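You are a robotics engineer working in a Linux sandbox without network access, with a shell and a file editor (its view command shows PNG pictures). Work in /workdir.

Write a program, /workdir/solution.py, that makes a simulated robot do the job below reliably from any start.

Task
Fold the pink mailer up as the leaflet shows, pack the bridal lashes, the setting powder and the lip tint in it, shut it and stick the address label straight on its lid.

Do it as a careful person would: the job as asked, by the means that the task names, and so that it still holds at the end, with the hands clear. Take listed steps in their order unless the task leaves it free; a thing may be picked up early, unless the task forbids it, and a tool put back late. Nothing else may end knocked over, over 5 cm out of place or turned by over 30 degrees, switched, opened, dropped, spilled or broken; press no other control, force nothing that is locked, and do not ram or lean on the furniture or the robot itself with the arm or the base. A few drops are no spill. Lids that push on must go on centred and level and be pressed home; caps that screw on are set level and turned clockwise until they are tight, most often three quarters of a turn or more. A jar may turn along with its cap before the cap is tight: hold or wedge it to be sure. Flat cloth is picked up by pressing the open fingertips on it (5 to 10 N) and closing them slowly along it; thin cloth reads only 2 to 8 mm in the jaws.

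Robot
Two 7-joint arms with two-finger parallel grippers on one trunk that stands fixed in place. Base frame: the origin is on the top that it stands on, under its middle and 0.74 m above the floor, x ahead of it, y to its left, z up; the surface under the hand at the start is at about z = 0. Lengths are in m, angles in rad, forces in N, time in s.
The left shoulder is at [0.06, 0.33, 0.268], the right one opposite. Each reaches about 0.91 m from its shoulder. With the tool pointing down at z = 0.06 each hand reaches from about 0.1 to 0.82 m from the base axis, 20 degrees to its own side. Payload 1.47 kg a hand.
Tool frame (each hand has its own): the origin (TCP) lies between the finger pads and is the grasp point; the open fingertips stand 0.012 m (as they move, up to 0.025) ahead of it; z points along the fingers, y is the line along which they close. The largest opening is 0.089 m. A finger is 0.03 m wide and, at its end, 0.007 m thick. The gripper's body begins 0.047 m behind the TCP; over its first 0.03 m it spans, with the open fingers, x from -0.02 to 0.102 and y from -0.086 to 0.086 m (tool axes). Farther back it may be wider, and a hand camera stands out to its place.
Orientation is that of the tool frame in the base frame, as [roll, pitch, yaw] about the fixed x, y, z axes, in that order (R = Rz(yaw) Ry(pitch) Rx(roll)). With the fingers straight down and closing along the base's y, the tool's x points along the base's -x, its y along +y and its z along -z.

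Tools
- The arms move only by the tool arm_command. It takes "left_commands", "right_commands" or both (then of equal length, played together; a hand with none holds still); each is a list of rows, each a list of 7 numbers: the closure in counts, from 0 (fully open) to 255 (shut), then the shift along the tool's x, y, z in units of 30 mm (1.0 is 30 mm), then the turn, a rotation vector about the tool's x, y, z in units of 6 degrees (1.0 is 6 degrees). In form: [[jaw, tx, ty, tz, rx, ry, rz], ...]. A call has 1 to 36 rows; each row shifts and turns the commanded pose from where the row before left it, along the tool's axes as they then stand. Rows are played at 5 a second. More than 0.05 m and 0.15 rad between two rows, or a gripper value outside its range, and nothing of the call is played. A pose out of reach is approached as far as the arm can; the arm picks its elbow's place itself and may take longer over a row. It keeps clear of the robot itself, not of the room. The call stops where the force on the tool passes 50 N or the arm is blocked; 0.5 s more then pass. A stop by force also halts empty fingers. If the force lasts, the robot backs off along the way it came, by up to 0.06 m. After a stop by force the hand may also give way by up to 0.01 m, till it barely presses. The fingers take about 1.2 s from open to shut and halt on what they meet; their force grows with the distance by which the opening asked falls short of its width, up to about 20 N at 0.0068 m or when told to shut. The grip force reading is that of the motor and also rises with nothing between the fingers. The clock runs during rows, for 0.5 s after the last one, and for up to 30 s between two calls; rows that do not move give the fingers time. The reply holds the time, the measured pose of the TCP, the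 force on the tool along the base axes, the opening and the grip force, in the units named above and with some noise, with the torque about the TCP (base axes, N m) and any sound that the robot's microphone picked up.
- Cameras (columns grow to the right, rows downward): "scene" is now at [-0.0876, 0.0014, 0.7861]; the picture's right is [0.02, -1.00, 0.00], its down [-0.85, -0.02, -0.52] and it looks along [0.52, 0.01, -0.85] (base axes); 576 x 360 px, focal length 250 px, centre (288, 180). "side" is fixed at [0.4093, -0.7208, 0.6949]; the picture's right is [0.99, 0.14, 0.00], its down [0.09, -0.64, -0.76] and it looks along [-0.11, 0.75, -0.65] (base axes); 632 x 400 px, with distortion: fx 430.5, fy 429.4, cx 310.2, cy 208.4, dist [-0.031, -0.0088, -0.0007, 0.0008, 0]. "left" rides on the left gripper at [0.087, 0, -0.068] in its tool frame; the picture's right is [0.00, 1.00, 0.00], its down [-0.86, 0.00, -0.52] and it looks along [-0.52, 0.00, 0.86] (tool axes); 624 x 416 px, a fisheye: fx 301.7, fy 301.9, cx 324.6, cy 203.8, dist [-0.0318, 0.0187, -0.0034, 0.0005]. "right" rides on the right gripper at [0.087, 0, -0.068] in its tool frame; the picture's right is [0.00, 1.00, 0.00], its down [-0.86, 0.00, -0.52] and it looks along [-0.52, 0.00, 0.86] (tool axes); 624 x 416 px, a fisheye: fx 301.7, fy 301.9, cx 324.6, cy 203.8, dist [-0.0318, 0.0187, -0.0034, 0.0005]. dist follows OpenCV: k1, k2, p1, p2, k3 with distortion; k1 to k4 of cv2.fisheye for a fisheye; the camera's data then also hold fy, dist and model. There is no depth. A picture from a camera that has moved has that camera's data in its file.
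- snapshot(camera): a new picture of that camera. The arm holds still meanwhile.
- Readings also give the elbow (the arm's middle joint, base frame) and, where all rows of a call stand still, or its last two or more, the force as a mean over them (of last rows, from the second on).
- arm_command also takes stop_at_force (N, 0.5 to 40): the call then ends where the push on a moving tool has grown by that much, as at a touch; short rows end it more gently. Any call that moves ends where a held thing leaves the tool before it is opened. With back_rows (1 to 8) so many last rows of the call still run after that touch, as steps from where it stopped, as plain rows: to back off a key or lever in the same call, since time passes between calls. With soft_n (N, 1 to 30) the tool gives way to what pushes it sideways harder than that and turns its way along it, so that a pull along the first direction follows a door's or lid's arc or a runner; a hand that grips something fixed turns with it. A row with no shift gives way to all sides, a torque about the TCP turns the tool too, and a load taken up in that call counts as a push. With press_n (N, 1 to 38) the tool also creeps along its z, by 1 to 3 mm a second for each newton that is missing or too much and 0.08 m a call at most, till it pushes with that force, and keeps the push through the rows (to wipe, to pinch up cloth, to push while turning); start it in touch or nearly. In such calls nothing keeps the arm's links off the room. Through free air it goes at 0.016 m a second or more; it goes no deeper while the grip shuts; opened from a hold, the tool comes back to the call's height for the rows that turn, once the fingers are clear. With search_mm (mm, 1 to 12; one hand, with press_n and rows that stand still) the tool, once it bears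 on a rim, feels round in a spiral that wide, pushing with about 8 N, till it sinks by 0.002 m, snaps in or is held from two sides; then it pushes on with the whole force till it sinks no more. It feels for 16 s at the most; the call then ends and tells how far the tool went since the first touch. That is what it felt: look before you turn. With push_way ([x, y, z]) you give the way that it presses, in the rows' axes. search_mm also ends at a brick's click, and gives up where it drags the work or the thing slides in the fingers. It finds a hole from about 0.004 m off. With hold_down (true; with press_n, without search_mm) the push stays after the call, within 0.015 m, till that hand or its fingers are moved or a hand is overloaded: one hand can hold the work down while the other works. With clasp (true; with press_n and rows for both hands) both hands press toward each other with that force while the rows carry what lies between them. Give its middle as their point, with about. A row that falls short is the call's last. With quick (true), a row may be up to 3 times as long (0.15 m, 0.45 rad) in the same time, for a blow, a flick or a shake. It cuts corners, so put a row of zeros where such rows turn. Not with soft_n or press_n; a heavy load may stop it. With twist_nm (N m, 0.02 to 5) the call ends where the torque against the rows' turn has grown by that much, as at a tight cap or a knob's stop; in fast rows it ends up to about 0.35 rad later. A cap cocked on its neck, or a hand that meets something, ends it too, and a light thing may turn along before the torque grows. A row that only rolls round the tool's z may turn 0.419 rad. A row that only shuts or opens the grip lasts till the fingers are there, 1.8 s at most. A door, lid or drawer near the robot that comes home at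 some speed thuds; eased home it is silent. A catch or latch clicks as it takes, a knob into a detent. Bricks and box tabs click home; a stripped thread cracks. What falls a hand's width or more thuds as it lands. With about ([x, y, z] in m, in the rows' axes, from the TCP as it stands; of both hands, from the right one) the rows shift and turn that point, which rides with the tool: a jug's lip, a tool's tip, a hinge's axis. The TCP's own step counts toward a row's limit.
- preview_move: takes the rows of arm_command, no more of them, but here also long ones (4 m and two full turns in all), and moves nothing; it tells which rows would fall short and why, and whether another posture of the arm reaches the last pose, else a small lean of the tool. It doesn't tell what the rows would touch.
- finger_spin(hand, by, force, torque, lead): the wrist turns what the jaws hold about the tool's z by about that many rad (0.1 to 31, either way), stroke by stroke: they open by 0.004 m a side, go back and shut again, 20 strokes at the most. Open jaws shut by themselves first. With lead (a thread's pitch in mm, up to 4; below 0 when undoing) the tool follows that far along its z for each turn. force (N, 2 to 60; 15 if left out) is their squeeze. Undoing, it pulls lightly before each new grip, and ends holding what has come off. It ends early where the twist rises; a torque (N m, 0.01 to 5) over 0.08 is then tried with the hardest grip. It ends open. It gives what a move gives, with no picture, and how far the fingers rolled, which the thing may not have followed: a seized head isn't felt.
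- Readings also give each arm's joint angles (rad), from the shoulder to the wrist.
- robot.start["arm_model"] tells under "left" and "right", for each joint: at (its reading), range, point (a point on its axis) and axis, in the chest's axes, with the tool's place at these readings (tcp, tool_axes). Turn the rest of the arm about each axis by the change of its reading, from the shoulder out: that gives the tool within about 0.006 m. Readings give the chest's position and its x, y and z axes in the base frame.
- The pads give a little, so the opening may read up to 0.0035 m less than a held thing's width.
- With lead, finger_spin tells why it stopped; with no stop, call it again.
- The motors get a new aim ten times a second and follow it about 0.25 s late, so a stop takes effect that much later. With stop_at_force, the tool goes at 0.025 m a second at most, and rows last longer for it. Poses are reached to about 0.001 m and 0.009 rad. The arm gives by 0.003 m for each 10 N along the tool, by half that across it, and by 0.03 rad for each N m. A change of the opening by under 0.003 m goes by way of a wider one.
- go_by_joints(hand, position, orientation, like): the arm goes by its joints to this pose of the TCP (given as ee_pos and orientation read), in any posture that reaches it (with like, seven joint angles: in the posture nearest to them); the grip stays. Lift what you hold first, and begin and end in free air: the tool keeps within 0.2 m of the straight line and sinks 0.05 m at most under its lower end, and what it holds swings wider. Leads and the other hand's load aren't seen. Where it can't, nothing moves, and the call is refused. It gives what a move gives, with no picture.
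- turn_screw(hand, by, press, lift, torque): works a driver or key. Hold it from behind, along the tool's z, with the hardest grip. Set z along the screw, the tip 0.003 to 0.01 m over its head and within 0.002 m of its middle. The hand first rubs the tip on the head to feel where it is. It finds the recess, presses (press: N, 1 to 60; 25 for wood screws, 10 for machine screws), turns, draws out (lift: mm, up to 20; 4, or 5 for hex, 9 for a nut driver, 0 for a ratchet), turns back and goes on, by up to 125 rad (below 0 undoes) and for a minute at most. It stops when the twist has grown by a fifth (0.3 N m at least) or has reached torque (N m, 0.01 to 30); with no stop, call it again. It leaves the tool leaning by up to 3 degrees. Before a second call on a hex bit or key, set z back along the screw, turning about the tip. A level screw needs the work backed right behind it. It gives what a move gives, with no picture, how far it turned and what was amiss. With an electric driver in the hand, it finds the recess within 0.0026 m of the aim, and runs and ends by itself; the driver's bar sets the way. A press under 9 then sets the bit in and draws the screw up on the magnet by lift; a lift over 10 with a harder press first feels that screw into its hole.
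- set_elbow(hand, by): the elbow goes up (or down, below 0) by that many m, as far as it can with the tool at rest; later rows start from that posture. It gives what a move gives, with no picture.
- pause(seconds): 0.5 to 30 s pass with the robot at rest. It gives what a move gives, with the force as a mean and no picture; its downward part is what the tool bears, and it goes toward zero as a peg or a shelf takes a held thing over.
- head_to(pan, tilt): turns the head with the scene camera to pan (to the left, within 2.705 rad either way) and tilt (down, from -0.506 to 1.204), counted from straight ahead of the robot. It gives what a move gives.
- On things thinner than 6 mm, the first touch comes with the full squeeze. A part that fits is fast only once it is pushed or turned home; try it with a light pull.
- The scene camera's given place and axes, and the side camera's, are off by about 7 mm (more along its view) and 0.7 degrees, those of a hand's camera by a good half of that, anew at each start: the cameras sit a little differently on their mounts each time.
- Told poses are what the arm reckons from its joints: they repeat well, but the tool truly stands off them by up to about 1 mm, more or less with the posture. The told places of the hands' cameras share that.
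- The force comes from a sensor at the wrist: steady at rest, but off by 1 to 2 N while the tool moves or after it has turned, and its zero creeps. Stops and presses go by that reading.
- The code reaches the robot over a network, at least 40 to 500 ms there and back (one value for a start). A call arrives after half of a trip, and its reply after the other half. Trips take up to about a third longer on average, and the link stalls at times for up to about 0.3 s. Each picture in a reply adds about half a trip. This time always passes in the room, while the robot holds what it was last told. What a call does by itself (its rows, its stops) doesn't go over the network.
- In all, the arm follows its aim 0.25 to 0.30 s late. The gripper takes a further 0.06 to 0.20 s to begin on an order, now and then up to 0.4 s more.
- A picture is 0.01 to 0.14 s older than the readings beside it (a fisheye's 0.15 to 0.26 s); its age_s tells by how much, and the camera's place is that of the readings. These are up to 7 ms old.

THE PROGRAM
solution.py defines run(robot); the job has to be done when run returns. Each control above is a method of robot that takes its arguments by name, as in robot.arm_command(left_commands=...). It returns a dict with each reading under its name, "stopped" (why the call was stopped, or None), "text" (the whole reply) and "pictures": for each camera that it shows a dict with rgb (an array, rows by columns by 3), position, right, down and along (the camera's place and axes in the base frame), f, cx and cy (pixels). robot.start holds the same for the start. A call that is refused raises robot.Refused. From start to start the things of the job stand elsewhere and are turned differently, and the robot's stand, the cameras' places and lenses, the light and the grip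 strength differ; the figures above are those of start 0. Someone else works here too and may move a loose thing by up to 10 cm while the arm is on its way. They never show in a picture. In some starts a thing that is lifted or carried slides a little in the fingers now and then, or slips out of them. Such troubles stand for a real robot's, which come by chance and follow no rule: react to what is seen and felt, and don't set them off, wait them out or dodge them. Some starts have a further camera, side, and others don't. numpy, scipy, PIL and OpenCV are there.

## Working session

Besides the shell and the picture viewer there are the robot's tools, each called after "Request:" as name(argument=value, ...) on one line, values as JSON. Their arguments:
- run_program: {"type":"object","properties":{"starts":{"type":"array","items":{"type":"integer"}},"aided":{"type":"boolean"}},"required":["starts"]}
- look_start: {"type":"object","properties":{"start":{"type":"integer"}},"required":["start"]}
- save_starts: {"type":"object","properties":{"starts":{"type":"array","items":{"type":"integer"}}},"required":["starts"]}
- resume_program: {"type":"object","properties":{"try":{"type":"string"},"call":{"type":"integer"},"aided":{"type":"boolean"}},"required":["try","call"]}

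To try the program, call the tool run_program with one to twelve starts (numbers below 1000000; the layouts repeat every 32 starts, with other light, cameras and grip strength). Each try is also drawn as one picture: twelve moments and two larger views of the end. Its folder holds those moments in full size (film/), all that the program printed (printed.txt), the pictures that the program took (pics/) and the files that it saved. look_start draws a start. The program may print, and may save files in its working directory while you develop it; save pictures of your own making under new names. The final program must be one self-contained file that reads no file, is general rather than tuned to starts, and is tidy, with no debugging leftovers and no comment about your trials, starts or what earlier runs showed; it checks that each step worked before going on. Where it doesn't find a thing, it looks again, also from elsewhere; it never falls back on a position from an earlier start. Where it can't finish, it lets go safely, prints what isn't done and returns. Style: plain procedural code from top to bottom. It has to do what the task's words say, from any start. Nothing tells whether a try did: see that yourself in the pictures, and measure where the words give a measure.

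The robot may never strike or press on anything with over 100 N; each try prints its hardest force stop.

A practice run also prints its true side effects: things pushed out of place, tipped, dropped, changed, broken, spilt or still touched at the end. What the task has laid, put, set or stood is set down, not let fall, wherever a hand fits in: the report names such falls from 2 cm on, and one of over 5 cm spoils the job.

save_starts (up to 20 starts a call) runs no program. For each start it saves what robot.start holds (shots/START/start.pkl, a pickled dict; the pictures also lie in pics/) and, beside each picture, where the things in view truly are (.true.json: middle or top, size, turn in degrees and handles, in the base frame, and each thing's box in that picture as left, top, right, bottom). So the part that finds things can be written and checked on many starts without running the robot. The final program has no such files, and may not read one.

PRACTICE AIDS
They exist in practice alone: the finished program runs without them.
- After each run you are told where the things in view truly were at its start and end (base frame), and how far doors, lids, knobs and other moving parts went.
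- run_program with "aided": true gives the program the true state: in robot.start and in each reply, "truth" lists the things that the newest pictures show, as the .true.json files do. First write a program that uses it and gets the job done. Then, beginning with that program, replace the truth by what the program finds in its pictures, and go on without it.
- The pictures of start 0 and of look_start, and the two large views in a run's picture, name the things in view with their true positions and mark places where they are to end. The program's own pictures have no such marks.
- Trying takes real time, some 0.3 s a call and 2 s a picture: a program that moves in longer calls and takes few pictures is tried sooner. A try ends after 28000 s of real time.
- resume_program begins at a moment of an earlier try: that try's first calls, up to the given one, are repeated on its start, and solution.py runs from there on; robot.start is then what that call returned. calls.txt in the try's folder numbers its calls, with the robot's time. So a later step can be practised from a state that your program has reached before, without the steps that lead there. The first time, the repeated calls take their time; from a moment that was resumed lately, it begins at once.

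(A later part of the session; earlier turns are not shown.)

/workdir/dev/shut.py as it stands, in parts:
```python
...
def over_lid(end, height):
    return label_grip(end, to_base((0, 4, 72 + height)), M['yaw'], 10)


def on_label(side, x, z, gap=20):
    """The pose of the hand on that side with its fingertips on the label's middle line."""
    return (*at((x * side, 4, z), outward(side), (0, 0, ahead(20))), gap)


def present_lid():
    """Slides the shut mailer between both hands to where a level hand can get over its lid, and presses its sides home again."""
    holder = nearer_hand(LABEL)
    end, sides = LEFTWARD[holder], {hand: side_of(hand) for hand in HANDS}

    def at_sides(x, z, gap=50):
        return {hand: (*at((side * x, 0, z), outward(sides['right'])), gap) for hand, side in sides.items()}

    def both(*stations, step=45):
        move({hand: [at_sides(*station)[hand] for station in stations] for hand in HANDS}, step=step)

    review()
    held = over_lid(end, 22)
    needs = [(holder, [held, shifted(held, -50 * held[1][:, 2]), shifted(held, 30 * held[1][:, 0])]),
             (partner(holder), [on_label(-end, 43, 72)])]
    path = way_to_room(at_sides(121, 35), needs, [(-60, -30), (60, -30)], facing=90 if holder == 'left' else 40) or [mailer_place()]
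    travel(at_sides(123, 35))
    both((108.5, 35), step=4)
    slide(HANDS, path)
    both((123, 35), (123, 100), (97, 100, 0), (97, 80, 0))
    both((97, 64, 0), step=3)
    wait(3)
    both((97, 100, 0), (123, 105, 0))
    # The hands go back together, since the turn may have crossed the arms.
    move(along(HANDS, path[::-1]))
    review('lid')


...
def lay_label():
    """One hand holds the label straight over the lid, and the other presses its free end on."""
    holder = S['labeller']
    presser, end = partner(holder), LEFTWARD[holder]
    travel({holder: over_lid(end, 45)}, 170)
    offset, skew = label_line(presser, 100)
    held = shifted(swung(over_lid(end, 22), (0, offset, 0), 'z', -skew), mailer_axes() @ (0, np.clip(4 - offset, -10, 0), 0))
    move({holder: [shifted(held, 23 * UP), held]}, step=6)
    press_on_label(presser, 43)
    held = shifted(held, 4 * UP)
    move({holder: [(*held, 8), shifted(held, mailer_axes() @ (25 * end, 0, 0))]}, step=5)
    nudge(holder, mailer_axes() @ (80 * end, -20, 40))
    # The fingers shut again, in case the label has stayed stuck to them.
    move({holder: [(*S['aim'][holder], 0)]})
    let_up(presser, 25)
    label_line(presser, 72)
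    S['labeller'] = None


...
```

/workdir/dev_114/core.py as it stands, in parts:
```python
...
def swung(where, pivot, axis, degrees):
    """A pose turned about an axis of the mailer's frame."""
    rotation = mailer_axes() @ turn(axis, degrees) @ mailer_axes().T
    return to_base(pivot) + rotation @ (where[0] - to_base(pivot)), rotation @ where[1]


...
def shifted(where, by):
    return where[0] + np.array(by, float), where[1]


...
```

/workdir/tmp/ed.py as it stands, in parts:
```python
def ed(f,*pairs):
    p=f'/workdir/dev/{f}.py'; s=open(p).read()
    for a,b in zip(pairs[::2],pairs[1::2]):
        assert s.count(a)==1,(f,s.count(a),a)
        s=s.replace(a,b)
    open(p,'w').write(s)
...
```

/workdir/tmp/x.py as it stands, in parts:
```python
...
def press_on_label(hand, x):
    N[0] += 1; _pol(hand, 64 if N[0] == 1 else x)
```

Request:
resume_program(try="114_start163", call=383, aided=true)

```text
start 163: the program ran to its end; ended at 927 s after 58 calls; force stops 0; side effects: none; picture: runs/117_start163/film.png
truly, at the start (base frame, m): pink mailer middle [0.274, 0.045, 0.002], turned 69.0 degrees; bridal lashes middle [0.374, -0.289, 0.013], turned 90.0 degrees; pink mailer inside top [0.27, 0.047, 0.003], turned 69.0 degrees; setting powder middle [0.218, -0.288, 0.013], turned 90.0 degrees; lip tint middle [0.296, -0.288, 0.014], turned 90.0 degrees; address label middle [0.303, 0.414, 0.076], turned 90.0 degrees; order tray middle [0.294, -0.288, 0.006], turned 90.0 degrees; pink mailer right front ear middle [0.393, 0.12, 0.002], turned to -0.0 degrees (shut 90.0, open 0.0); pink mailer front wall middle [0.354, 0.015, 0.002], turned to 0.0 degrees (shut 90.0, open 0.0); pink mailer right outer wall middle [0.32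, 0.165, 0.002], turned to -0.0 degrees (shut 90.0, open 0.0); pink mailer left front ear middle [0.312, -0.09, 0.002], turned to -0.0 degrees (shut 90.0, open 0.0); pink mailer right wall top middle [0.333, 0.2, 0.002], turned to -0.0 degrees (shut 90.0, open 0.0); pink mailer right inner wall middle [0.347, 0.235, 0.002], turned to -0.0 degrees (shut 90.0, open 0.0); pink mailer left inner wall middle [0.201, -0.144, 0.002], turned to -0.0 degrees (shut 90.0, open 0.0); pink mailer right back ear middle [0.235, 0.181, 0.002], turned to 0.0 degrees (shut 90.0, open 0.0); pink mailer left wall top middle [0.214, -0.109, 0.002], turned to -0.0 degrees (shut 90.0, open 0.0)
truly, at the end (base frame, m): pink mailer middle [0.367, 0.047, 0.002], turned 108.0 degrees; address label middle [0.361, 0.053, 0.07], turned 110.0 degrees; pink mailer right wall top middle [0.339, 0.133, 0.071], turned to 90.5 degrees (shut 90.0, open 0.0); pink mailer left wall top middle [0.395, -0.039, 0.07], turned to 91.9 degrees (shut 90.0, open 0.0); pink mailer right front ear middle [0.366, 0.141, 0.035], turned to 89.8 degrees (shut 90.0, open 0.0); pink mailer right outer wall middle [0.338, 0.136, 0.036], turned to 89.6 degrees (shut 90.0, open 0.0); pink mailer left outer wall middle [0.396, -0.042, 0.036], turned to 89.6 degrees (shut 90.0, open 0.0); pink mailer left lid wing middle [0.389, -0.027, 0.043], turned to 100.0 degrees (shut 90.0, open 0.0); pink mailer right inner wall middle [0.34, 0.129, 0.037], turned to 88.9 degrees (shut 90.0, open 0.0); pink mailer left inner wall middle [0.394, -0.035, 0.037], turned to 87.5 degrees (shut 90.0, open 0.0); pink mailer right lid wing middle [0.341, 0.119, 0.044], turned to 102.5 degrees (shut 90.0, open 0.0); order tray middle [0.294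, -0.288, 0.006], turned 90.0 degrees; label feeder middle [0.242, 0.414, 0.038], turned 90.0 degrees; pink mailer lid middle [0.367, 0.047, 0.068], turned to 91.5 degrees (shut 90.0, open 0.0); pink mailer front wall middle [0.416, 0.063, 0.036], turned to 89.2 degrees (shut 90.0, open 0.0); pink mailer back wall middle [0.318, 0.031, 0.036], turned to 91.1 degrees (shut 90.0, open 0.0)
truly, parts that move: pink mailer right front ear turns from 90 (shut) to 0 (open) degrees: -0 at the start, -0 to 89.9 on the way, 89.8 at the end; pink mailer front wall turns from 90 (shut) to 0 (open) degrees: 0 at the start, 0 to 89.2 on the way, 89.2 at the end; pink mailer right outer wall turns from 90 (shut) to 0 (open) degrees: -0 at the start, -0 to 89.6 on the way, 89.6 at the end; pink mailer left front ear turns from 90 (shut) to 0 (open) degrees: -0 at the start, -0 to -0 on the way, -0 at the end; pink mailer right wall top turns from 90 (shut) to 0 (open) degrees: -0 at the start, -0 to 90.5 on the way, 90.5 at the end; pink mailer right inner wall turns from 90 (shut) to 0 (open) degrees: -0 at the start, -0 to 88.9 on the way, 88.9 at the end; pink mailer left inner wall turns from 90 (shut) to 0 (open) degrees: -0 at the start, -0 to 87.5 on the way, 87.5 at the end; pink mailer right back ear turns from 90 (shut) to 0 (open) degrees: 0 at the start, 0 to 0 on the way, 0 at the end
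Trying to lay the label on: the label is not seen over the lid.
The mailer is folded, packed, shut and labelled.
```

```bash
cd /workdir && sed 's/ fw=.* d=/ d=/; s/ [bl][w=].* d=/ d=/' runs/117_start163/log.txt | cut -c1-190
```

```text
# find the things t829.7
[367.   46.6 107.1]
# lay the label on t829.7
  line 1.8,-1 ('1.2,2.8,107,-0.1,18', [0.094, 0.119]) d=0.4,-0.1,0.9
  FAIL the label is not seen over the lid label_line:1450 label_line:1615
  at fail t854 L(149,-22,141)F(1,0,2)o0.3 R(-34,4,160)F(0,0,0)o88.8 d=0.4,-0.1,0.9
  line 1.9,-0.9 ('1.2,2.8,107,-1.1,18', [0.094, 0.119]) d=0.4,-0.1,0.9
  line 3.8,3.9 ('6.9,4.2,70,2.9,3', [0.069, 0.071]) d=0.4,-0.1,0.9
# press the label down t890.0
  line 3.6,3.5 ('7.9,3.9,70,2.9,3', [0.069, 0.071]) d=0.4,-0.1,0.9
# clear the hands t921.8
```

```bash
cd /workdir && cat > tmp/e.py <<'E'
exec(open('tmp/ed.py').read())
ed('shut', "press_on_label(presser, 43)", "press_on_label(presser, 44)", "[on_label(-end, 43, 72)]", "[on_label(-end, 44, 72)]",
"    held = shifted(swung(over_lid(end, 22), (0, offset, 0), 'z', -skew),", "    # The finger that peels off the label's corner turns it by a degree.\n    held = shifted(swung(over_lid(end, 22), (0, offset, 0), 'z', -skew - end),")
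E
python3 tmp/e.py; python3 dev/mk.py; rm -rf dev_118; cp -r dev dev_118
```

```text
(no output)
```

Request:
run_program(starts=[172,173,174,175,176,177,178,179,180,181,182,183], aided=true)

```text
start 172: the program ran to its end; ended at 759 s after 416 calls; force stops 0; side effects: none; picture: runs/118_start172/film.png
truly, at the start (base frame, m): pink mailer middle [0.299, 0.084, 0.002], turned 110.0 degrees; bridal lashes middle [0.375, -0.29, 0.013], turned 90.0 degrees; pink mailer inside top [0.296, 0.083, 0.003], turned 110.0 degrees; setting powder middle [0.219, -0.29, 0.013], turned 90.0 degrees; lip tint middle [0.297, -0.29, 0.014], turned 90.0 degrees; address label middle [0.405, 0.375, 0.076], turned 87.0 degrees; pink mailer front wall middle [0.38, 0.114, 0.002], turned to 0.0 degrees (shut 90.0, open 0.0); pink mailer left front ear middle [0.417, 0.007, 0.002], turned to -0.0 degrees (shut 90.0, open 0.0); pink mailer left outer wall middle [0.343, -0.036, 0.002], turned to -0.0 degrees (shut 90.0, open 0.0); pink mailer right front ear middle [0.341, 0.219, 0.002], turned to -0.0 degrees (shut 90.0, open 0.0); pink mailer left wall top middle [0.356, -0.072, 0.002], turned to -0.0 degrees (shut 90.0, open 0.0); pink mailer back wall middle [0.218, 0.055, 0.002], turned to -0.0 degrees (shut 90.0, open 0.0); order tray middle [0.295, -0.29, 0.006], turned 90.0 degrees; pink mailer right outer wall middle [0.256, 0.205, 0.002], turned to -0.0 degrees (shut 90.0, open 0.0); pink mailer left inner wall middle [0.368, -0.106, 0.002], turned to -0.0 degrees (shut 90.0, open 0.0); pink mailer left back ear middle [0.258, -0.05, 0.002], turned to 0.0 degrees (shut 90.0, open 0.0)
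truly, at the end (base frame, m): pink mailer middle [0.364, -0.019, 0.002], turned 112.0 degrees; bridal lashes middle [0.362, -0.02, 0.029], turned 113.0 degrees; pink mailer inside top [0.361, -0.021, 0.003], turned 112.0 degrees; setting powder middle [0.357, -0.032, 0.012], turned 116.0 degrees; lip tint middle [0.36, -0.021, 0.047], turned 113.0 degrees; address label middle [0.355, -0.014, 0.07], turned 113.0 degrees; pink mailer right wall top middle [0.33, 0.064, 0.07], turned to 92.5 degrees (shut 90.0, open 0.0); pink mailer left wall top middle [0.399, -0.103, 0.07], turned to 92.0 degrees (shut 90.0, open 0.0); order tray middle [0.295, -0.29, 0.006], turned 90.0 degrees; label feeder middle [0.344, 0.379, 0.038], turned 87.0 degrees; pink mailer right front ear middle [0.357, 0.075, 0.035], turned to 89.5 degrees (shut 90.0, open 0.0); pink mailer left back ear middle [0.373, -0.113, 0.034], turned to 90.0 degrees (shut 90.0, open 0.0); pink mailer right outer wall middle [0.329, 0.067, 0.036], turned to 89.6 degrees (shut 90.0, open 0.0); pink mailer left outer wall middle [0.4, -0.106, 0.036], turned to 89.6 degrees (shut 90.0, open 0.0); pink mailer left lid wing middle [0.392, -0.092, 0.043], turned to 99.8 degrees (shut 90.0, open 0.0); pink mailer right inner wall middle [0.332, 0.061, 0.037], turned to 86.9 degrees (shut 90.0, open 0.0)
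truly, parts that move: pink mailer front wall turns from 90 (shut) to 0 (open) degrees: 0 at the start, 0 to 136.9 on the way, 89.1 at the end; pink mailer left front ear turns from 90 (shut) to 0 (open) degrees: -0 at the start, -4.2 to 161.9 on the way, 89.6 at the end; pink mailer left outer wall turns from 90 (shut) to 0 (open) degrees: -0 at the start, -0 to 90.5 on the way, 89.6 at the end; pink mailer right front ear turns from 90 (shut) to 0 (open) degrees: -0 at the start, -4.2 to 160.7 on the way, 89.5 at the end; pink mailer left wall top turns from 90 (shut) to 0 (open) degrees: -0 at the start, -0 to 94.1 on the way, 92 at the end; pink mailer back wall turns from 90 (shut) to 0 (open) degrees: -0 at the start, -0 to 160.6 on the way, 91.1 at the end; pink mailer right outer wall turns from 90 (shut) to 0 (open) degrees: -0 at the start, -0 to 90.5 on the way, 89.6 at the end; pink mailer left inner wall turns from 90 (shut) to 0 (open) degrees: -0 at the start, -0 to 108.2 on the way, 87.4 at the end
The mailer is folded, packed, shut and labelled.

start 173: the program ran to its end; ended at 862 s after 420 calls; force stops 0; side effects: none; picture: runs/118_start173/film.png
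truly, at the start (base frame, m): pink mailer middle [0.26, 0.021, 0.002], turned 75.0 degrees; bridal lashes middle [0.34, -0.339, 0.013], turned 91.0 degrees; pink mailer inside top [0.256, 0.022, 0.003], turned 75.0 degrees; setting powder middle [0.184, -0.342, 0.013], turned 91.0 degrees; lip tint middle [0.262, -0.341, 0.014], turned 91.0 degrees; address label middle [0.276, 0.324, 0.076], turned 107.0 degrees; pink mailer front wall middle [0.343, -0.001, 0.002], turned to -0.0 degrees (shut 90.0, open 0.0); pink mailer right front ear middle [0.371, 0.108, 0.002], turned to -0.0 degrees (shut 90.0, open 0.0); pink mailer left front ear middle [0.313, -0.11, 0.002], turned to 0.0 degrees (shut 90.0, open 0.0); pink mailer right outer wall middle [0.293, 0.145, 0.002], turned to -0.0 degrees (shut 90.0, open 0.0); pink mailer right wall top middle [0.303, 0.181, 0.002], turned to 0.0 degrees (shut 90.0, open 0.0); pink mailer left outer wall middle [0.227, -0.103, 0.002], turned to 0.0 degrees (shut 90.0, open 0.0); pink mailer right inner wall middle [0.312, 0.217, 0.002], turned to 0.0 degrees (shut 90.0, open 0.0); pink mailer left wall top middle [0.218, -0.139, 0.002], turned to 0.0 degrees (shut 90.0, open 0.0); order tray middle [0.26, -0.341, 0.006], turned 91.0 degrees; pink mailer back wall middle [0.177, 0.043, 0.002], turned to 0.0 degrees (shut 90.0, open 0.0)
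truly, at the end (base frame, m): pink mailer middle [0.347, 0.03, 0.002], turned 104.0 degrees; bridal lashes middle [0.343, 0.029, 0.029], turned -76.0 degrees; pink mailer inside top [0.343, 0.029, 0.003], turned 104.0 degrees; setting powder middle [0.333, 0.027, 0.012], turned 104.0 degrees; lip tint middle [0.342, 0.032, 0.047], turned 104.0 degrees; address label middle [0.34, 0.037, 0.07], turned 105.0 degrees; pink mailer right wall top middle [0.326, 0.117, 0.07], turned to 92.8 degrees (shut 90.0, open 0.0); pink mailer left wall top middle [0.369, -0.058, 0.07], turned to 91.8 degrees (shut 90.0, open 0.0); label feeder middle [0.218, 0.306, 0.038], turned 107.0 degrees; pink mailer right front ear middle [0.354, 0.124, 0.035], turned to 89.6 degrees (shut 90.0, open 0.0); pink mailer left back ear middle [0.342, -0.064, 0.034], turned to 90.0 degrees (shut 90.0, open 0.0); pink mailer right outer wall middle [0.325, 0.121, 0.036], turned to 89.6 degrees (shut 90.0, open 0.0); pink mailer left outer wall middle [0.37, -0.061, 0.036], turned to 89.6 degrees (shut 90.0, open 0.0); pink mailer left lid wing middle [0.364, -0.045, 0.044], turned to 102.4 degrees (shut 90.0, open 0.0); pink mailer right inner wall middle [0.327, 0.114, 0.037], turned to 86.6 degrees (shut 90.0, open 0.0); pink mailer left inner wall middle [0.368, -0.054, 0.037], turned to 87.6 degrees (shut 90.0, open 0.0)
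truly, parts that move: pink mailer front wall turns from 90 (shut) to 0 (open) degrees: -0 at the start, -0 to 137.3 on the way, 89.1 at the end; pink mailer right front ear turns from 90 (shut) to 0 (open) degrees: -0 at the start, -4.8 to 164.6 on the way, 89.6 at the end; pink mailer left front ear turns from 90 (shut) to 0 (open) degrees: 0 at the start, -4.8 to 163.4 on the way, 90 at the end; pink mailer right outer wall turns from 90 (shut) to 0 (open) degrees: -0 at the start, -0.2 to 90.5 on the way, 89.6 at the end; pink mailer right wall top turns from 90 (shut) to 0 (open) degrees: 0 at the start, 0 to 94.5 on the way, 92.8 at the end; pink mailer left outer wall turns from 90 (shut) to 0 (open) degrees: 0 at the start, 0 to 90.5 on the way, 89.6 at the end; pink mailer right inner wall turns from 90 (shut) to 0 (open) degrees: 0 at the start, 0 to 100.3 on the way, 86.6 at the end; pink mailer left wall top turns from 90 (shut) to 0 (open) degrees: 0 at the start, 0 to 94.2 on the way, 91.8 at the end
The mailer is folded, packed, shut and labelled.

start 174: the program ran to its end; ended at 808 s after 414 calls; force stops 0; side effects: none; picture: runs/118_start174/film.png
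truly, at the start (base frame, m): pink mailer middle [0.222, -0.029, 0.002], turned 116.0 degrees; bridal lashes middle [0.273, -0.323, 0.013], turned -168.0 degrees; pink mailer inside top [0.219, -0.03, 0.003], turned 116.0 degrees; setting powder middle [0.306, -0.475, 0.013], turned -168.0 degrees; lip tint middle [0.29, -0.399, 0.014], turned -168.0 degrees; address label middle [0.288, 0.357, 0.076], turned 108.0 degrees; pink mailer left front ear middle [0.347, -0.093, 0.002], turned to -0.0 degrees (shut 90.0, open 0.0); pink mailer front wall middle [0.299, 0.009, 0.002], turned to 0.0 degrees (shut 90.0, open 0.0); pink mailer left outer wall middle [0.278, -0.144, 0.002], turned to -0.0 degrees (shut 90.0, open 0.0); pink mailer left wall top middle [0.295, -0.178, 0.002], turned to -0.0 degrees (shut 90.0, open 0.0); pink mailer left inner wall middle [0.311, -0.211, 0.002], turned to -0.0 degrees (shut 90.0, open 0.0); pink mailer right front ear middle [0.249, 0.11, 0.002], turned to -0.0 degrees (shut 90.0, open 0.0); pink mailer left back ear middle [0.195, -0.167, 0.002], turned to 0.0 degrees (shut 90.0, open 0.0); folded pyjama top middle [0.025, -0.572, 0.031], turned 90.0 degrees; folded pyjama top middle [0.028, -0.566, 0.01], turned 89.0 degrees; pink mailer back wall middle [0.145, -0.066, 0.002], turned to -0.0 degrees (shut 90.0, open 0.0)
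truly, at the end (base frame, m): pink mailer middle [0.335, -0.053, 0.002], turned 109.0 degrees; bridal lashes middle [0.334, -0.055, 0.029], turned -71.0 degrees; pink mailer inside top [0.332, -0.054, 0.003], turned 109.0 degrees; setting powder middle [0.328, -0.055, 0.012], turned -71.0 degrees; lip tint middle [0.334, -0.056, 0.047], turned -71.0 degrees; address label middle [0.329, -0.046, 0.07], turned 111.0 degrees; pink mailer right wall top middle [0.306, 0.033, 0.071], turned to 90.1 degrees (shut 90.0, open 0.0); pink mailer left wall top middle [0.365, -0.138, 0.07], turned to 91.8 degrees (shut 90.0, open 0.0); pink mailer right front ear middle [0.334, 0.042, 0.035], turned to 89.6 degrees (shut 90.0, open 0.0); pink mailer left back ear middle [0.338, -0.147, 0.034], turned to 90.0 degrees (shut 90.0, open 0.0); pink mailer right outer wall middle [0.305, 0.036, 0.036], turned to 89.6 degrees (shut 90.0, open 0.0); pink mailer left outer wall middle [0.366, -0.141, 0.036], turned to 89.6 degrees (shut 90.0, open 0.0); order tray middle [0.29, -0.401, 0.006], turned -168.0 degrees; pink mailer right inner wall middle [0.307, 0.029, 0.037], turned to 89.3 degrees (shut 90.0, open 0.0); pink mailer right lid wing middle [0.308, 0.02, 0.043], turned to 99.7 degrees (shut 90.0, open 0.0); pink mailer left lid wing middle [0.359, -0.127, 0.043], turned to 99.9 degrees (shut 90.0, open 0.0)
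truly, parts that move: pink mailer left front ear turns from 90 (shut) to 0 (open) degrees: -0 at the start, -3.7 to 164.1 on the way, 90 at the end; pink mailer front wall turns from 90 (shut) to 0 (open) degrees: 0 at the start, 0 to 136.6 on the way, 89.1 at the end; pink mailer left outer wall turns from 90 (shut) to 0 (open) degrees: -0 at the start, -0 to 90.5 on the way, 89.6 at the end; pink mailer left wall top turns from 90 (shut) to 0 (open) degrees: -0 at the start, -0 to 91.9 on the way, 91.8 at the end; pink mailer left inner wall turns from 90 (shut) to 0 (open) degrees: -0 at the start, -0 to 101.9 on the way, 87.6 at the end; pink mailer right front ear turns from 90 (shut) to 0 (open) degrees: -0 at the start, -3.7 to 164 on the way, 89.6 at the end; pink mailer left back ear turns from 90 (shut) to 0 (open) degrees: 0 at the start, -75.8 to 164.4 on the way, 90 at the end; pink mailer back wall turns from 90 (shut) to 0 (open) degrees: -0 at the start, -0 to 161.7 on the way, 91.1 at the end
The mailer is folded, packed, shut and labelled.

start 175: the program ran to its end; ended at 788 s after 412 calls; force stops 0; side effects: none; picture: runs/118_start175/film.png
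truly, at the start (base frame, m): pink mailer middle [0.312, 0.064, 0.002], turned 109.0 degrees; bridal lashes middle [0.375, -0.29, 0.013], turned 90.0 degrees; pink mailer inside top [0.308, 0.063, 0.003], turned 109.0 degrees; setting powder middle [0.219, -0.29, 0.013], turned 90.0 degrees; lip tint middle [0.297, -0.29, 0.014], turned 90.0 degrees; address label middle [0.39, 0.41, 0.076], turned 114.0 degrees; pink mailer front wall middle [0.393, 0.092, 0.002], turned to 0.0 degrees (shut 90.0, open 0.0); pink mailer right front ear middle [0.355, 0.199, 0.002], turned to -0.0 degrees (shut 90.0, open 0.0); pink mailer left inner wall middle [0.378, -0.127, 0.002], turned to -0.0 degrees (shut 90.0, open 0.0); pink mailer left front ear middle [0.429, -0.014, 0.002], turned to -0.0 degrees (shut 90.0, open 0.0); pink mailer right outer wall middle [0.27, 0.185, 0.002], turned to -0.0 degrees (shut 90.0, open 0.0); order tray middle [0.295, -0.29, 0.006], turned 90.0 degrees; pink mailer right wall top middle [0.258, 0.221, 0.002], turned to -0.0 degrees (shut 90.0, open 0.0); pink mailer left wall top middle [0.366, -0.092, 0.002], turned to -0.0 degrees (shut 90.0, open 0.0); pink mailer right inner wall middle [0.246, 0.256, 0.002], turned to -0.0 degrees (shut 90.0, open 0.0); label feeder middle [0.334, 0.385, 0.038], turned 114.0 degrees
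truly, at the end (base frame, m): pink mailer middle [0.354, 0.014, 0.002], turned 107.0 degrees; bridal lashes middle [0.352, 0.012, 0.029], turned 107.0 degrees; pink mailer inside top [0.35, 0.013, 0.003], turned 107.0 degrees; setting powder middle [0.344, 0.01, 0.012], turned 108.0 degrees; lip tint middle [0.351, 0.012, 0.047], turned 107.0 degrees; address label middle [0.346, 0.022, 0.07], turned 108.0 degrees; pink mailer left wall top middle [0.38, -0.072, 0.071], turned to 90.4 degrees (shut 90.0, open 0.0); pink mailer right wall top middle [0.327, 0.1, 0.07], turned to 91.8 degrees (shut 90.0, open 0.0); label feeder middle [0.334, 0.385, 0.038], turned 114.0 degrees; order tray middle [0.295, -0.29, 0.006], turned 90.0 degrees; pink mailer right front ear middle [0.355, 0.109, 0.035], turned to 89.5 degrees (shut 90.0, open 0.0); pink mailer left back ear middle [0.354, -0.08, 0.034], turned to 90.0 degrees (shut 90.0, open 0.0); pink mailer left outer wall middle [0.381, -0.075, 0.036], turned to 89.6 degrees (shut 90.0, open 0.0); pink mailer right outer wall middle [0.326, 0.104, 0.036], turned to 89.6 degrees (shut 90.0, open 0.0); pink mailer left lid wing middle [0.375, -0.06, 0.043], turned to 100.0 degrees (shut 90.0, open 0.0); pink mailer left inner wall middle [0.379, -0.068, 0.037], turned to 89.0 degrees (shut 90.0, open 0.0)
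truly, parts that move: pink mailer front wall turns from 90 (shut) to 0 (open) degrees: 0 at the start, 0 to 136.9 on the way, 89.1 at the end; pink mailer right front ear turns from 90 (shut) to 0 (open) degrees: -0 at the start, -4.3 to 164.8 on the way, 89.5 at the end; pink mailer left inner wall turns from 90 (shut) to 0 (open) degrees: -0 at the start, -0 to 105 on the way, 89 at the end; pink mailer left front ear turns from 90 (shut) to 0 (open) degrees: -0 at the start, -4.3 to 159.3 on the way, 89.9 at the end; pink mailer right outer wall turns from 90 (shut) to 0 (open) degrees: -0 at the start, -0 to 90.5 on the way, 89.6 at the end; pink mailer right wall top turns from 90 (shut) to 0 (open) degrees: -0 at the start, -0 to 91.9 on the way, 91.8 at the end; pink mailer left wall top turns from 90 (shut) to 0 (open) degrees: -0 at the start, -0 to 91.8 on the way, 90.4 at the end; pink mailer right inner wall turns from 90 (shut) to 0 (open) degrees: -0 at the start, -0 to 107.3 on the way, 87.6 at the end
The mailer is folded, packed, shut and labelled.

start 176: the program ran to its end; ended at 1133 s after 517 calls; force stops 0; side effects: none; picture: runs/118_start176/film.png
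truly, at the start (base frame, m): pink mailer middle [0.13, 0.165, 0.002], turned -60.0 degrees; bridal lashes middle [0.025, 0.49, 0.013], turned -90.0 degrees; pink mailer inside top [0.133, 0.167, 0.003], turned -60.0 degrees; setting powder middle [0.181, 0.49, 0.013], turned -90.0 degrees; lip tint middle [0.103, 0.49, 0.014], turned -90.0 degrees; address label middle [0.091, -0.215, 0.076], turned -69.0 degrees; shorts middle [0.608, -0.231, 0.028], its own corners (two of the hem, then the upper outer ends) [[0.533, -0.239, 0.001], [0.623, -0.138, 0.002], [0.573, -0.181, 0.023], [0.707, -0.192, 0.001]], the middle of its top edge [0.669, -0.177, 0.017], 20% lying open; folded shorts middle [0.34, -0.448, 0.024], turned 0.0 degrees; folded shorts middle [0.34, -0.455, 0.008], turned 0.0 degrees; folded pyjama top middle [0.325, 0.722, 0.031], turned -90.0 degrees; folded pyjama top middle [0.322, 0.716, 0.01], turned -91.0 degrees; order tray middle [0.105, 0.49, 0.006], turned -90.0 degrees
truly, at the end (base frame, m): pink mailer middle [0.299, 0.01, 0.002], turned 36.0 degrees; bridal lashes middle [0.292, 0.01, 0.029], turned -144.0 degrees; pink mailer inside top [0.296, 0.013, 0.003], turned 36.0 degrees; setting powder middle [0.291, 0.017, 0.012], turned 126.0 degrees; address label middle [0.292, 0.008, 0.07], turned 37.0 degrees; label feeder middle [0.148, -0.192, 0.038], turned -69.0 degrees; pink mailer right wall top middle [0.372, 0.062, 0.071], turned to 90.3 degrees (shut 90.0, open 0.0); pink mailer left wall top middle [0.225, -0.043, 0.07], turned to 91.5 degrees (shut 90.0, open 0.0); pink mailer right back ear middle [0.356, 0.085, 0.034], turned to 89.5 degrees (shut 90.0, open 0.0); pink mailer left front ear middle [0.243, -0.066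, 0.035], turned to 89.9 degrees (shut 90.0, open 0.0); pink mailer right lid wing middle [0.36, 0.056, 0.044], turned to 102.2 degrees (shut 90.0, open 0.0); pink mailer right outer wall middle [0.375, 0.064, 0.036], turned to 89.6 degrees (shut 90.0, open 0.0); pink mailer back wall middle [0.269, 0.051, 0.036], turned to 91.1 degrees (shut 90.0, open 0.0); pink mailer right inner wall middle [0.369, 0.06, 0.037], turned to 89.1 degrees (shut 90.0, open 0.0); pink mailer left lid wing middle [0.235, -0.034, 0.043], turned to 100.2 degrees (shut 90.0, open 0.0); pink mailer front wall middle [0.329, -0.032, 0.036], turned to 89.2 degrees (shut 90.0, open 0.0)
truly, parts that move: pink mailer tuck flap turns from 90 (shut) to 0 (open) degrees: -0 at the start, -26 to 114.6 on the way, 88.1 at the end; pink mailer left lid wing turns from 90 (shut) to 0 (open) degrees: 0 at the start, 0 to 172 on the way, 100.2 at the end; pink mailer lid turns from 90 (shut) to 0 (open) degrees: -0 at the start, -70.7 to 91.6 on the way, 91.5 at the end; pink mailer left back ear turns from 90 (shut) to 0 (open) degrees: 0 at the start, -70.8 to 164.3 on the way, 90 at the end; pink mailer back wall turns from 90 (shut) to 0 (open) degrees: -0 at the start, -0.1 to 160.1 on the way, 91.1 at the end; pink mailer right lid wing turns from 90 (shut) to 0 (open) degrees: 0 at the start, -0.1 to 172 on the way, 102.2 at the end; pink mailer left inner wall turns from 90 (shut) to 0 (open) degrees: -0 at the start, -0 to 100.1 on the way, 87.9 at the end; pink mailer right inner wall turns from 90 (shut) to 0 (open) degrees: -0 at the start, -0 to 109 on the way, 89.1 at the end
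The mailer is folded, packed, shut and labelled.

start 177: the program ran to its end; ended at 795 s after 417 calls; force stops 0; side effects: none; picture: runs/118_start177/film.png
truly, at the start (base frame, m): pink mailer middle [0.313, 0.013, 0.002], turned 119.0 degrees; bridal lashes middle [0.366, -0.279, 0.013], turned -176.0 degrees; pink mailer inside top [0.31, 0.011, 0.003], turned 119.0 degrees; setting powder middle [0.378, -0.434, 0.013], turned -176.0 degrees; lip tint middle [0.372, -0.357, 0.014], turned -176.0 degrees; address label middle [0.305, 0.325, 0.076], turned 54.0 degrees; pink mailer front wall middle [0.388, 0.054, 0.002], turned to 0.0 degrees (shut 90.0, open 0.0); pink mailer left front ear middle [0.442, -0.045, 0.002], turned to -0.0 degrees (shut 90.0, open 0.0); pink mailer right front ear middle [0.332, 0.152, 0.002], turned to -0.0 degrees (shut 90.0, open 0.0); pink mailer left outer wall middle [0.375, -0.099, 0.002], turned to -0.0 degrees (shut 90.0, open 0.0); pink mailer right outer wall middle [0.251, 0.125, 0.002], turned to -0.0 degrees (shut 90.0, open 0.0); pink mailer back wall middle [0.238, -0.029, 0.002], turned to -0.0 degrees (shut 90.0, open 0.0); pink mailer left wall top middle [0.394, -0.132, 0.002], turned to -0.0 degrees (shut 90.0, open 0.0); pink mailer right wall top middle [0.233, 0.158, 0.002], turned to -0.0 degrees (shut 90.0, open 0.0); order tray middle [0.372, -0.359, 0.006], turned -176.0 degrees; pink mailer left back ear middle [0.294, -0.127, 0.002], turned to 0.0 degrees (shut 90.0, open 0.0)
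truly, at the end (base frame, m): pink mailer middle [0.353, 0.029, 0.002], turned 105.0 degrees; bridal lashes middle [0.353, 0.028, 0.029], turned -75.0 degrees; pink mailer inside top [0.349, 0.028, 0.003], turned 105.0 degrees; setting powder middle [0.346, 0.026, 0.012], turned -75.0 degrees; lip tint middle [0.351, 0.027, 0.047], turned -75.0 degrees; address label middle [0.347, 0.034, 0.07], turned 105.0 degrees; pink mailer right wall top middle [0.329, 0.116, 0.07], turned to 92.8 degrees (shut 90.0, open 0.0); pink mailer left wall top middle [0.377, -0.058, 0.071], turned to 90.7 degrees (shut 90.0, open 0.0); label feeder middle [0.255, 0.361, 0.038], turned 54.0 degrees; pink mailer right front ear middle [0.357, 0.124, 0.035], turned to 89.8 degrees (shut 90.0, open 0.0); pink mailer left back ear middle [0.35, -0.065, 0.034], turned to 90.0 degrees (shut 90.0, open 0.0); pink mailer right outer wall middle [0.328, 0.119, 0.036], turned to 89.6 degrees (shut 90.0, open 0.0); pink mailer left outer wall middle [0.378, -0.061, 0.036], turned to 89.6 degrees (shut 90.0, open 0.0); pink mailer right inner wall middle [0.33, 0.113, 0.037], turned to 86.6 degrees (shut 90.0, open 0.0); pink mailer right lid wing middle [0.33, 0.104, 0.043], turned to 99.9 degrees (shut 90.0, open 0.0); pink mailer left lid wing middle [0.371, -0.046, 0.043], turned to 100.4 degrees (shut 90.0, open 0.0)
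truly, parts that move: pink mailer front wall turns from 90 (shut) to 0 (open) degrees: 0 at the start, 0 to 136.2 on the way, 89.1 at the end; pink mailer left front ear turns from 90 (shut) to 0 (open) degrees: -0 at the start, -3.1 to 163.4 on the way, 90 at the end; pink mailer right front ear turns from 90 (shut) to 0 (open) degrees: -0 at the start, -3.1 to 163.7 on the way, 89.8 at the end; pink mailer left outer wall turns from 90 (shut) to 0 (open) degrees: -0 at the start, -0 to 90.5 on the way, 89.6 at the end; pink mailer right outer wall turns from 90 (shut) to 0 (open) degrees: -0 at the start, -0 to 90.5 on the way, 89.6 at the end; pink mailer back wall turns from 90 (shut) to 0 (open) degrees: -0 at the start, -0 to 161.2 on the way, 91.1 at the end; pink mailer left wall top turns from 90 (shut) to 0 (open) degrees: -0 at the start, -0 to 91.4 on the way, 90.7 at the end; pink mailer right wall top turns from 90 (shut) to 0 (open) degrees: -0 at the start, -0 to 94.2 on the way, 92.8 at the end
The mailer is folded, packed, shut and labelled.

start 178: the program ran to its end; ended at 1276 s after 515 calls; force stops 0; side effects: none; picture: runs/118_start178/film.png
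truly, at the start (base frame, m): pink mailer middle [0.069, 0.164, 0.002], turned -88.0 degrees; bridal lashes middle [0.029, 0.487, 0.013], turned -93.0 degrees; pink mailer inside top [0.073, 0.164, 0.003], turned -88.0 degrees; setting powder middle [0.185, 0.478, 0.013], turned -93.0 degrees; lip tint middle [0.107, 0.482, 0.014], turned -93.0 degrees; address label middle [0.101, -0.183, 0.076], turned -67.0 degrees; leaflet middle [0.524, 0.185, 0.133], turned -78.0 degrees; shorts middle [0.608, -0.231, 0.028], its own corners (two of the hem, then the upper outer ends) [[0.533, -0.239, 0.001], [0.623, -0.138, 0.002], [0.573, -0.181, 0.023], [0.707, -0.192, 0.001]], the middle of its top edge [0.669, -0.177, 0.017], 20% lying open; folded pyjama top middle [0.325, 0.722, 0.031], turned -90.0 degrees; pink mailer tuck flap middle [0.32, 0.174, 0.002], turned to -0.0 degrees (shut 90.0, open 0.0); folded pyjama top middle [0.322, 0.716, 0.01], turned -91.0 degrees; order tray middle [0.109, 0.482, 0.006], turned -93.0 degrees; pink mailer right lid wing middle [0.243, 0.064, 0.002], turned to 0.0 degrees (shut 90.0, open 0.0); pink mailer lid middle [0.239, 0.171, 0.002], turned to -0.0 degrees (shut 90.0, open 0.0)
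truly, at the end (base frame, m): pink mailer middle [0.226, 0.127, 0.002], turned 55.0 degrees; bridal lashes middle [0.21, 0.116, 0.029], turned -124.0 degrees; pink mailer inside top [0.222, 0.129, 0.003], turned 55.0 degrees; setting powder middle [0.213, 0.135, 0.012], turned 146.0 degrees; lip tint middle [0.22, 0.13, 0.047], turned -124.0 degrees; address label middle [0.219, 0.124, 0.07], turned 54.0 degrees; label feeder middle [0.157, -0.159, 0.038], turned -67.0 degrees; pink mailer right wall top middle [0.277, 0.201, 0.071], turned to 88.2 degrees (shut 90.0, open 0.0); pink mailer left wall top middle [0.174, 0.053, 0.07], turned to 91.2 degrees (shut 90.0, open 0.0); pink mailer right back ear middle [0.254, 0.217, 0.034], turned to 89.5 degrees (shut 90.0, open 0.0); pink mailer right outer wall middle [0.279, 0.204, 0.036], turned to 89.6 degrees (shut 90.0, open 0.0); pink mailer right lid wing middle [0.268, 0.192, 0.043], turned to 100.4 degrees (shut 90.0, open 0.0); pink mailer right inner wall middle [0.275, 0.198, 0.037], turned to 91.2 degrees (shut 90.0, open 0.0); pink mailer right front ear middle [0.301, 0.185, 0.035], turned to 89.5 degrees (shut 90.0, open 0.0); pink mailer left outer wall middle [0.172, 0.05, 0.036], turned to 89.6 degrees (shut 90.0, open 0.0); pink mailer left lid wing middle [0.18, 0.065, 0.043], turned to 100.6 degrees (shut 90.0, open 0.0)
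truly, parts that move: pink mailer tuck flap turns from 90 (shut) to 0 (open) degrees: -0 at the start, -26.3 to 114.4 on the way, 88.1 at the end; pink mailer right lid wing turns from 90 (shut) to 0 (open) degrees: 0 at the start, 0 to 172 on the way, 100.4 at the end; pink mailer lid turns from 90 (shut) to 0 (open) degrees: -0 at the start, -66.9 to 91.5 on the way, 91.5 at the end; pink mailer left lid wing turns from 90 (shut) to 0 (open) degrees: 0 at the start, 0 to 172 on the way, 100.6 at the end; pink mailer left back ear turns from 90 (shut) to 0 (open) degrees: 0 at the start, -33.4 to 168.2 on the way, 89.5 at the end; pink mailer back wall turns from 90 (shut) to 0 (open) degrees: -0 at the start, -0.1 to 157.2 on the way, 91.1 at the end; pink mailer left inner wall turns from 90 (shut) to 0 (open) degrees: -0 at the start, -0 to 107.6 on the way, 88.2 at the end; pink mailer left outer wall turns from 90 (shut) to 0 (open) degrees: -0 at the start, -0 to 90.5 on the way, 89.6 at the end
The mailer is folded, packed, shut and labelled.

start 179: the program ran to its end; ended at 1278 s after 510 calls; force stops 0; side effects: none; picture: runs/118_start179/film.png
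truly, at the start (base frame, m): pink mailer middle [0.111, 0.164, 0.002], turned -65.0 degrees; bridal lashes middle [0.013, 0.537, 0.013], turned -88.0 degrees; pink mailer inside top [0.115, 0.166, 0.003], turned -65.0 degrees; setting powder middle [0.169, 0.544, 0.013], turned -88.0 degrees; lip tint middle [0.091, 0.541, 0.014], turned -88.0 degrees; address label middle [0.039, -0.121, 0.076], turned -88.0 degrees; leaflet middle [0.537, 0.227, 0.133], turned -88.0 degrees; pink mailer right lid wing middle [0.31, 0.14, 0.002], turned to 0.0 degrees (shut 90.0, open 0.0); order tray middle [0.093, 0.541, 0.006], turned -88.0 degrees; shorts middle [0.608, -0.181, 0.028], its own corners (two of the hem, then the upper outer ends) [[0.533, -0.189, 0.001], [0.623, -0.088, 0.002], [0.573, -0.131, 0.023], [0.707, -0.142, 0.001]], the middle of its top edge [0.669, -0.127, 0.017], 20% lying open; folded pyjama top middle [0.325, 0.772, 0.031], turned -90.0 degrees; pink mailer right back ear middle [0.236, 0.098, 0.002], turned to 0.0 degrees (shut 90.0, open 0.0); folded pyjama top middle [0.322, 0.766, 0.01], turned -91.0 degrees; pink mailer tuck flap middle [0.338, 0.272, 0.002], turned to -0.0 degrees (shut 90.0, open 0.0); pink mailer right inner wall middle [0.198, -0.019, 0.002], turned to -0.0 degrees (shut 90.0, open 0.0); pink mailer right wall top middle [0.182, 0.014, 0.002], turned to -0.0 degrees (shut 90.0, open 0.0)
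truly, at the end (base frame, m): pink mailer middle [0.257, 0.068, 0.002], turned 43.0 degrees; bridal lashes middle [0.25, 0.07, 0.029], turned -135.0 degrees; pink mailer inside top [0.255, 0.071, 0.003], turned 43.0 degrees; lip tint middle [0.251, 0.07, 0.047], turned -136.0 degrees; address label middle [0.253, 0.068, 0.07], turned 43.0 degrees; pink mailer right wall top middle [0.323, 0.13, 0.071], turned to 89.7 degrees (shut 90.0, open 0.0); pink mailer left wall top middle [0.192, 0.006, 0.07], turned to 91.9 degrees (shut 90.0, open 0.0); pink mailer right back ear middle [0.304, 0.151, 0.034], turned to 89.5 degrees (shut 90.0, open 0.0); label feeder middle [0.1, -0.118, 0.038], turned -88.0 degrees; pink mailer left front ear middle [0.212, -0.015, 0.035], turned to 89.6 degrees (shut 90.0, open 0.0); pink mailer right lid wing middle [0.312, 0.123, 0.043], turned to 100.4 degrees (shut 90.0, open 0.0); pink mailer right outer wall middle [0.325, 0.132, 0.036], turned to 89.6 degrees (shut 90.0, open 0.0); pink mailer right inner wall middle [0.32, 0.128, 0.037], turned to 89.7 degrees (shut 90.0, open 0.0); pink mailer left outer wall middle [0.189, 0.004, 0.036], turned to 89.6 degrees (shut 90.0, open 0.0); pink mailer left lid wing middle [0.2, 0.017, 0.043], turned to 100.8 degrees (shut 90.0, open 0.0); pink mailer left inner wall middle [0.195, 0.009, 0.037], turned to 87.5 degrees (shut 90.0, open 0.0)
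truly, parts that move: pink mailer right lid wing turns from 90 (shut) to 0 (open) degrees: 0 at the start, -0.5 to 172 on the way, 100.4 at the end; pink mailer right back ear turns from 90 (shut) to 0 (open) degrees: 0 at the start, -69.1 to 168.3 on the way, 89.5 at the end; pink mailer tuck flap turns from 90 (shut) to 0 (open) degrees: -0 at the start, -26 to 114.6 on the way, 88.1 at the end; pink mailer right inner wall turns from 90 (shut) to 0 (open) degrees: -0 at the start, -0 to 109.4 on the way, 89.7 at the end; pink mailer right wall top turns from 90 (shut) to 0 (open) degrees: -0 at the start, -0 to 94.1 on the way, 89.7 at the end; pink mailer left lid wing turns from 90 (shut) to 0 (open) degrees: 0 at the start, 0 to 172 on the way, 100.8 at the end; pink mailer lid turns from 90 (shut) to 0 (open) degrees: -0 at the start, -70 to 91.5 on the way, 91.5 at the end; pink mailer left back ear turns from 90 (shut) to 0 (open) degrees: 0 at the start, -38.9 to 166.9 on the way, 90 at the end
The mailer is folded, packed, shut and labelled.

start 180: the program ran to its end; ended at 807 s after 416 calls; force stops 0; side effects: none; picture: runs/118_start180/film.png
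truly, at the start (base frame, m): pink mailer middle [0.208, 0.062, 0.002], turned 97.0 degrees; bridal lashes middle [0.255, -0.268, 0.013], turned -172.0 degrees; pink mailer inside top [0.205, 0.062, 0.003], turned 97.0 degrees; setting powder middle [0.277, -0.422, 0.013], turned -172.0 degrees; lip tint middle [0.266, -0.345, 0.014], turned -172.0 degrees; address label middle [0.288, 0.421, 0.076], turned 93.0 degrees; pink mailer front wall middle [0.294, 0.073, 0.002], turned to 0.0 degrees (shut 90.0, open 0.0); pink mailer left front ear middle [0.306, -0.039, 0.002], turned to -0.0 degrees (shut 90.0, open 0.0); pink mailer right front ear middle [0.278, 0.184, 0.002], turned to -0.0 degrees (shut 90.0, open 0.0); order tray middle [0.266, -0.347, 0.006], turned -172.0 degrees; pink mailer left outer wall middle [0.224, -0.065, 0.002], turned to -0.0 degrees (shut 90.0, open 0.0); pink mailer right outer wall middle [0.193, 0.189, 0.002], turned to -0.0 degrees (shut 90.0, open 0.0); pink mailer left wall top middle [0.229, -0.102, 0.002], turned to -0.0 degrees (shut 90.0, open 0.0); pink mailer right wall top middle [0.188, 0.227, 0.002], turned to -0.0 degrees (shut 90.0, open 0.0); pink mailer left inner wall middle [0.234, -0.139, 0.002], turned to -0.0 degrees (shut 90.0, open 0.0); pink mailer back wall middle [0.123, 0.051, 0.002], turned to -0.0 degrees (shut 90.0, open 0.0)
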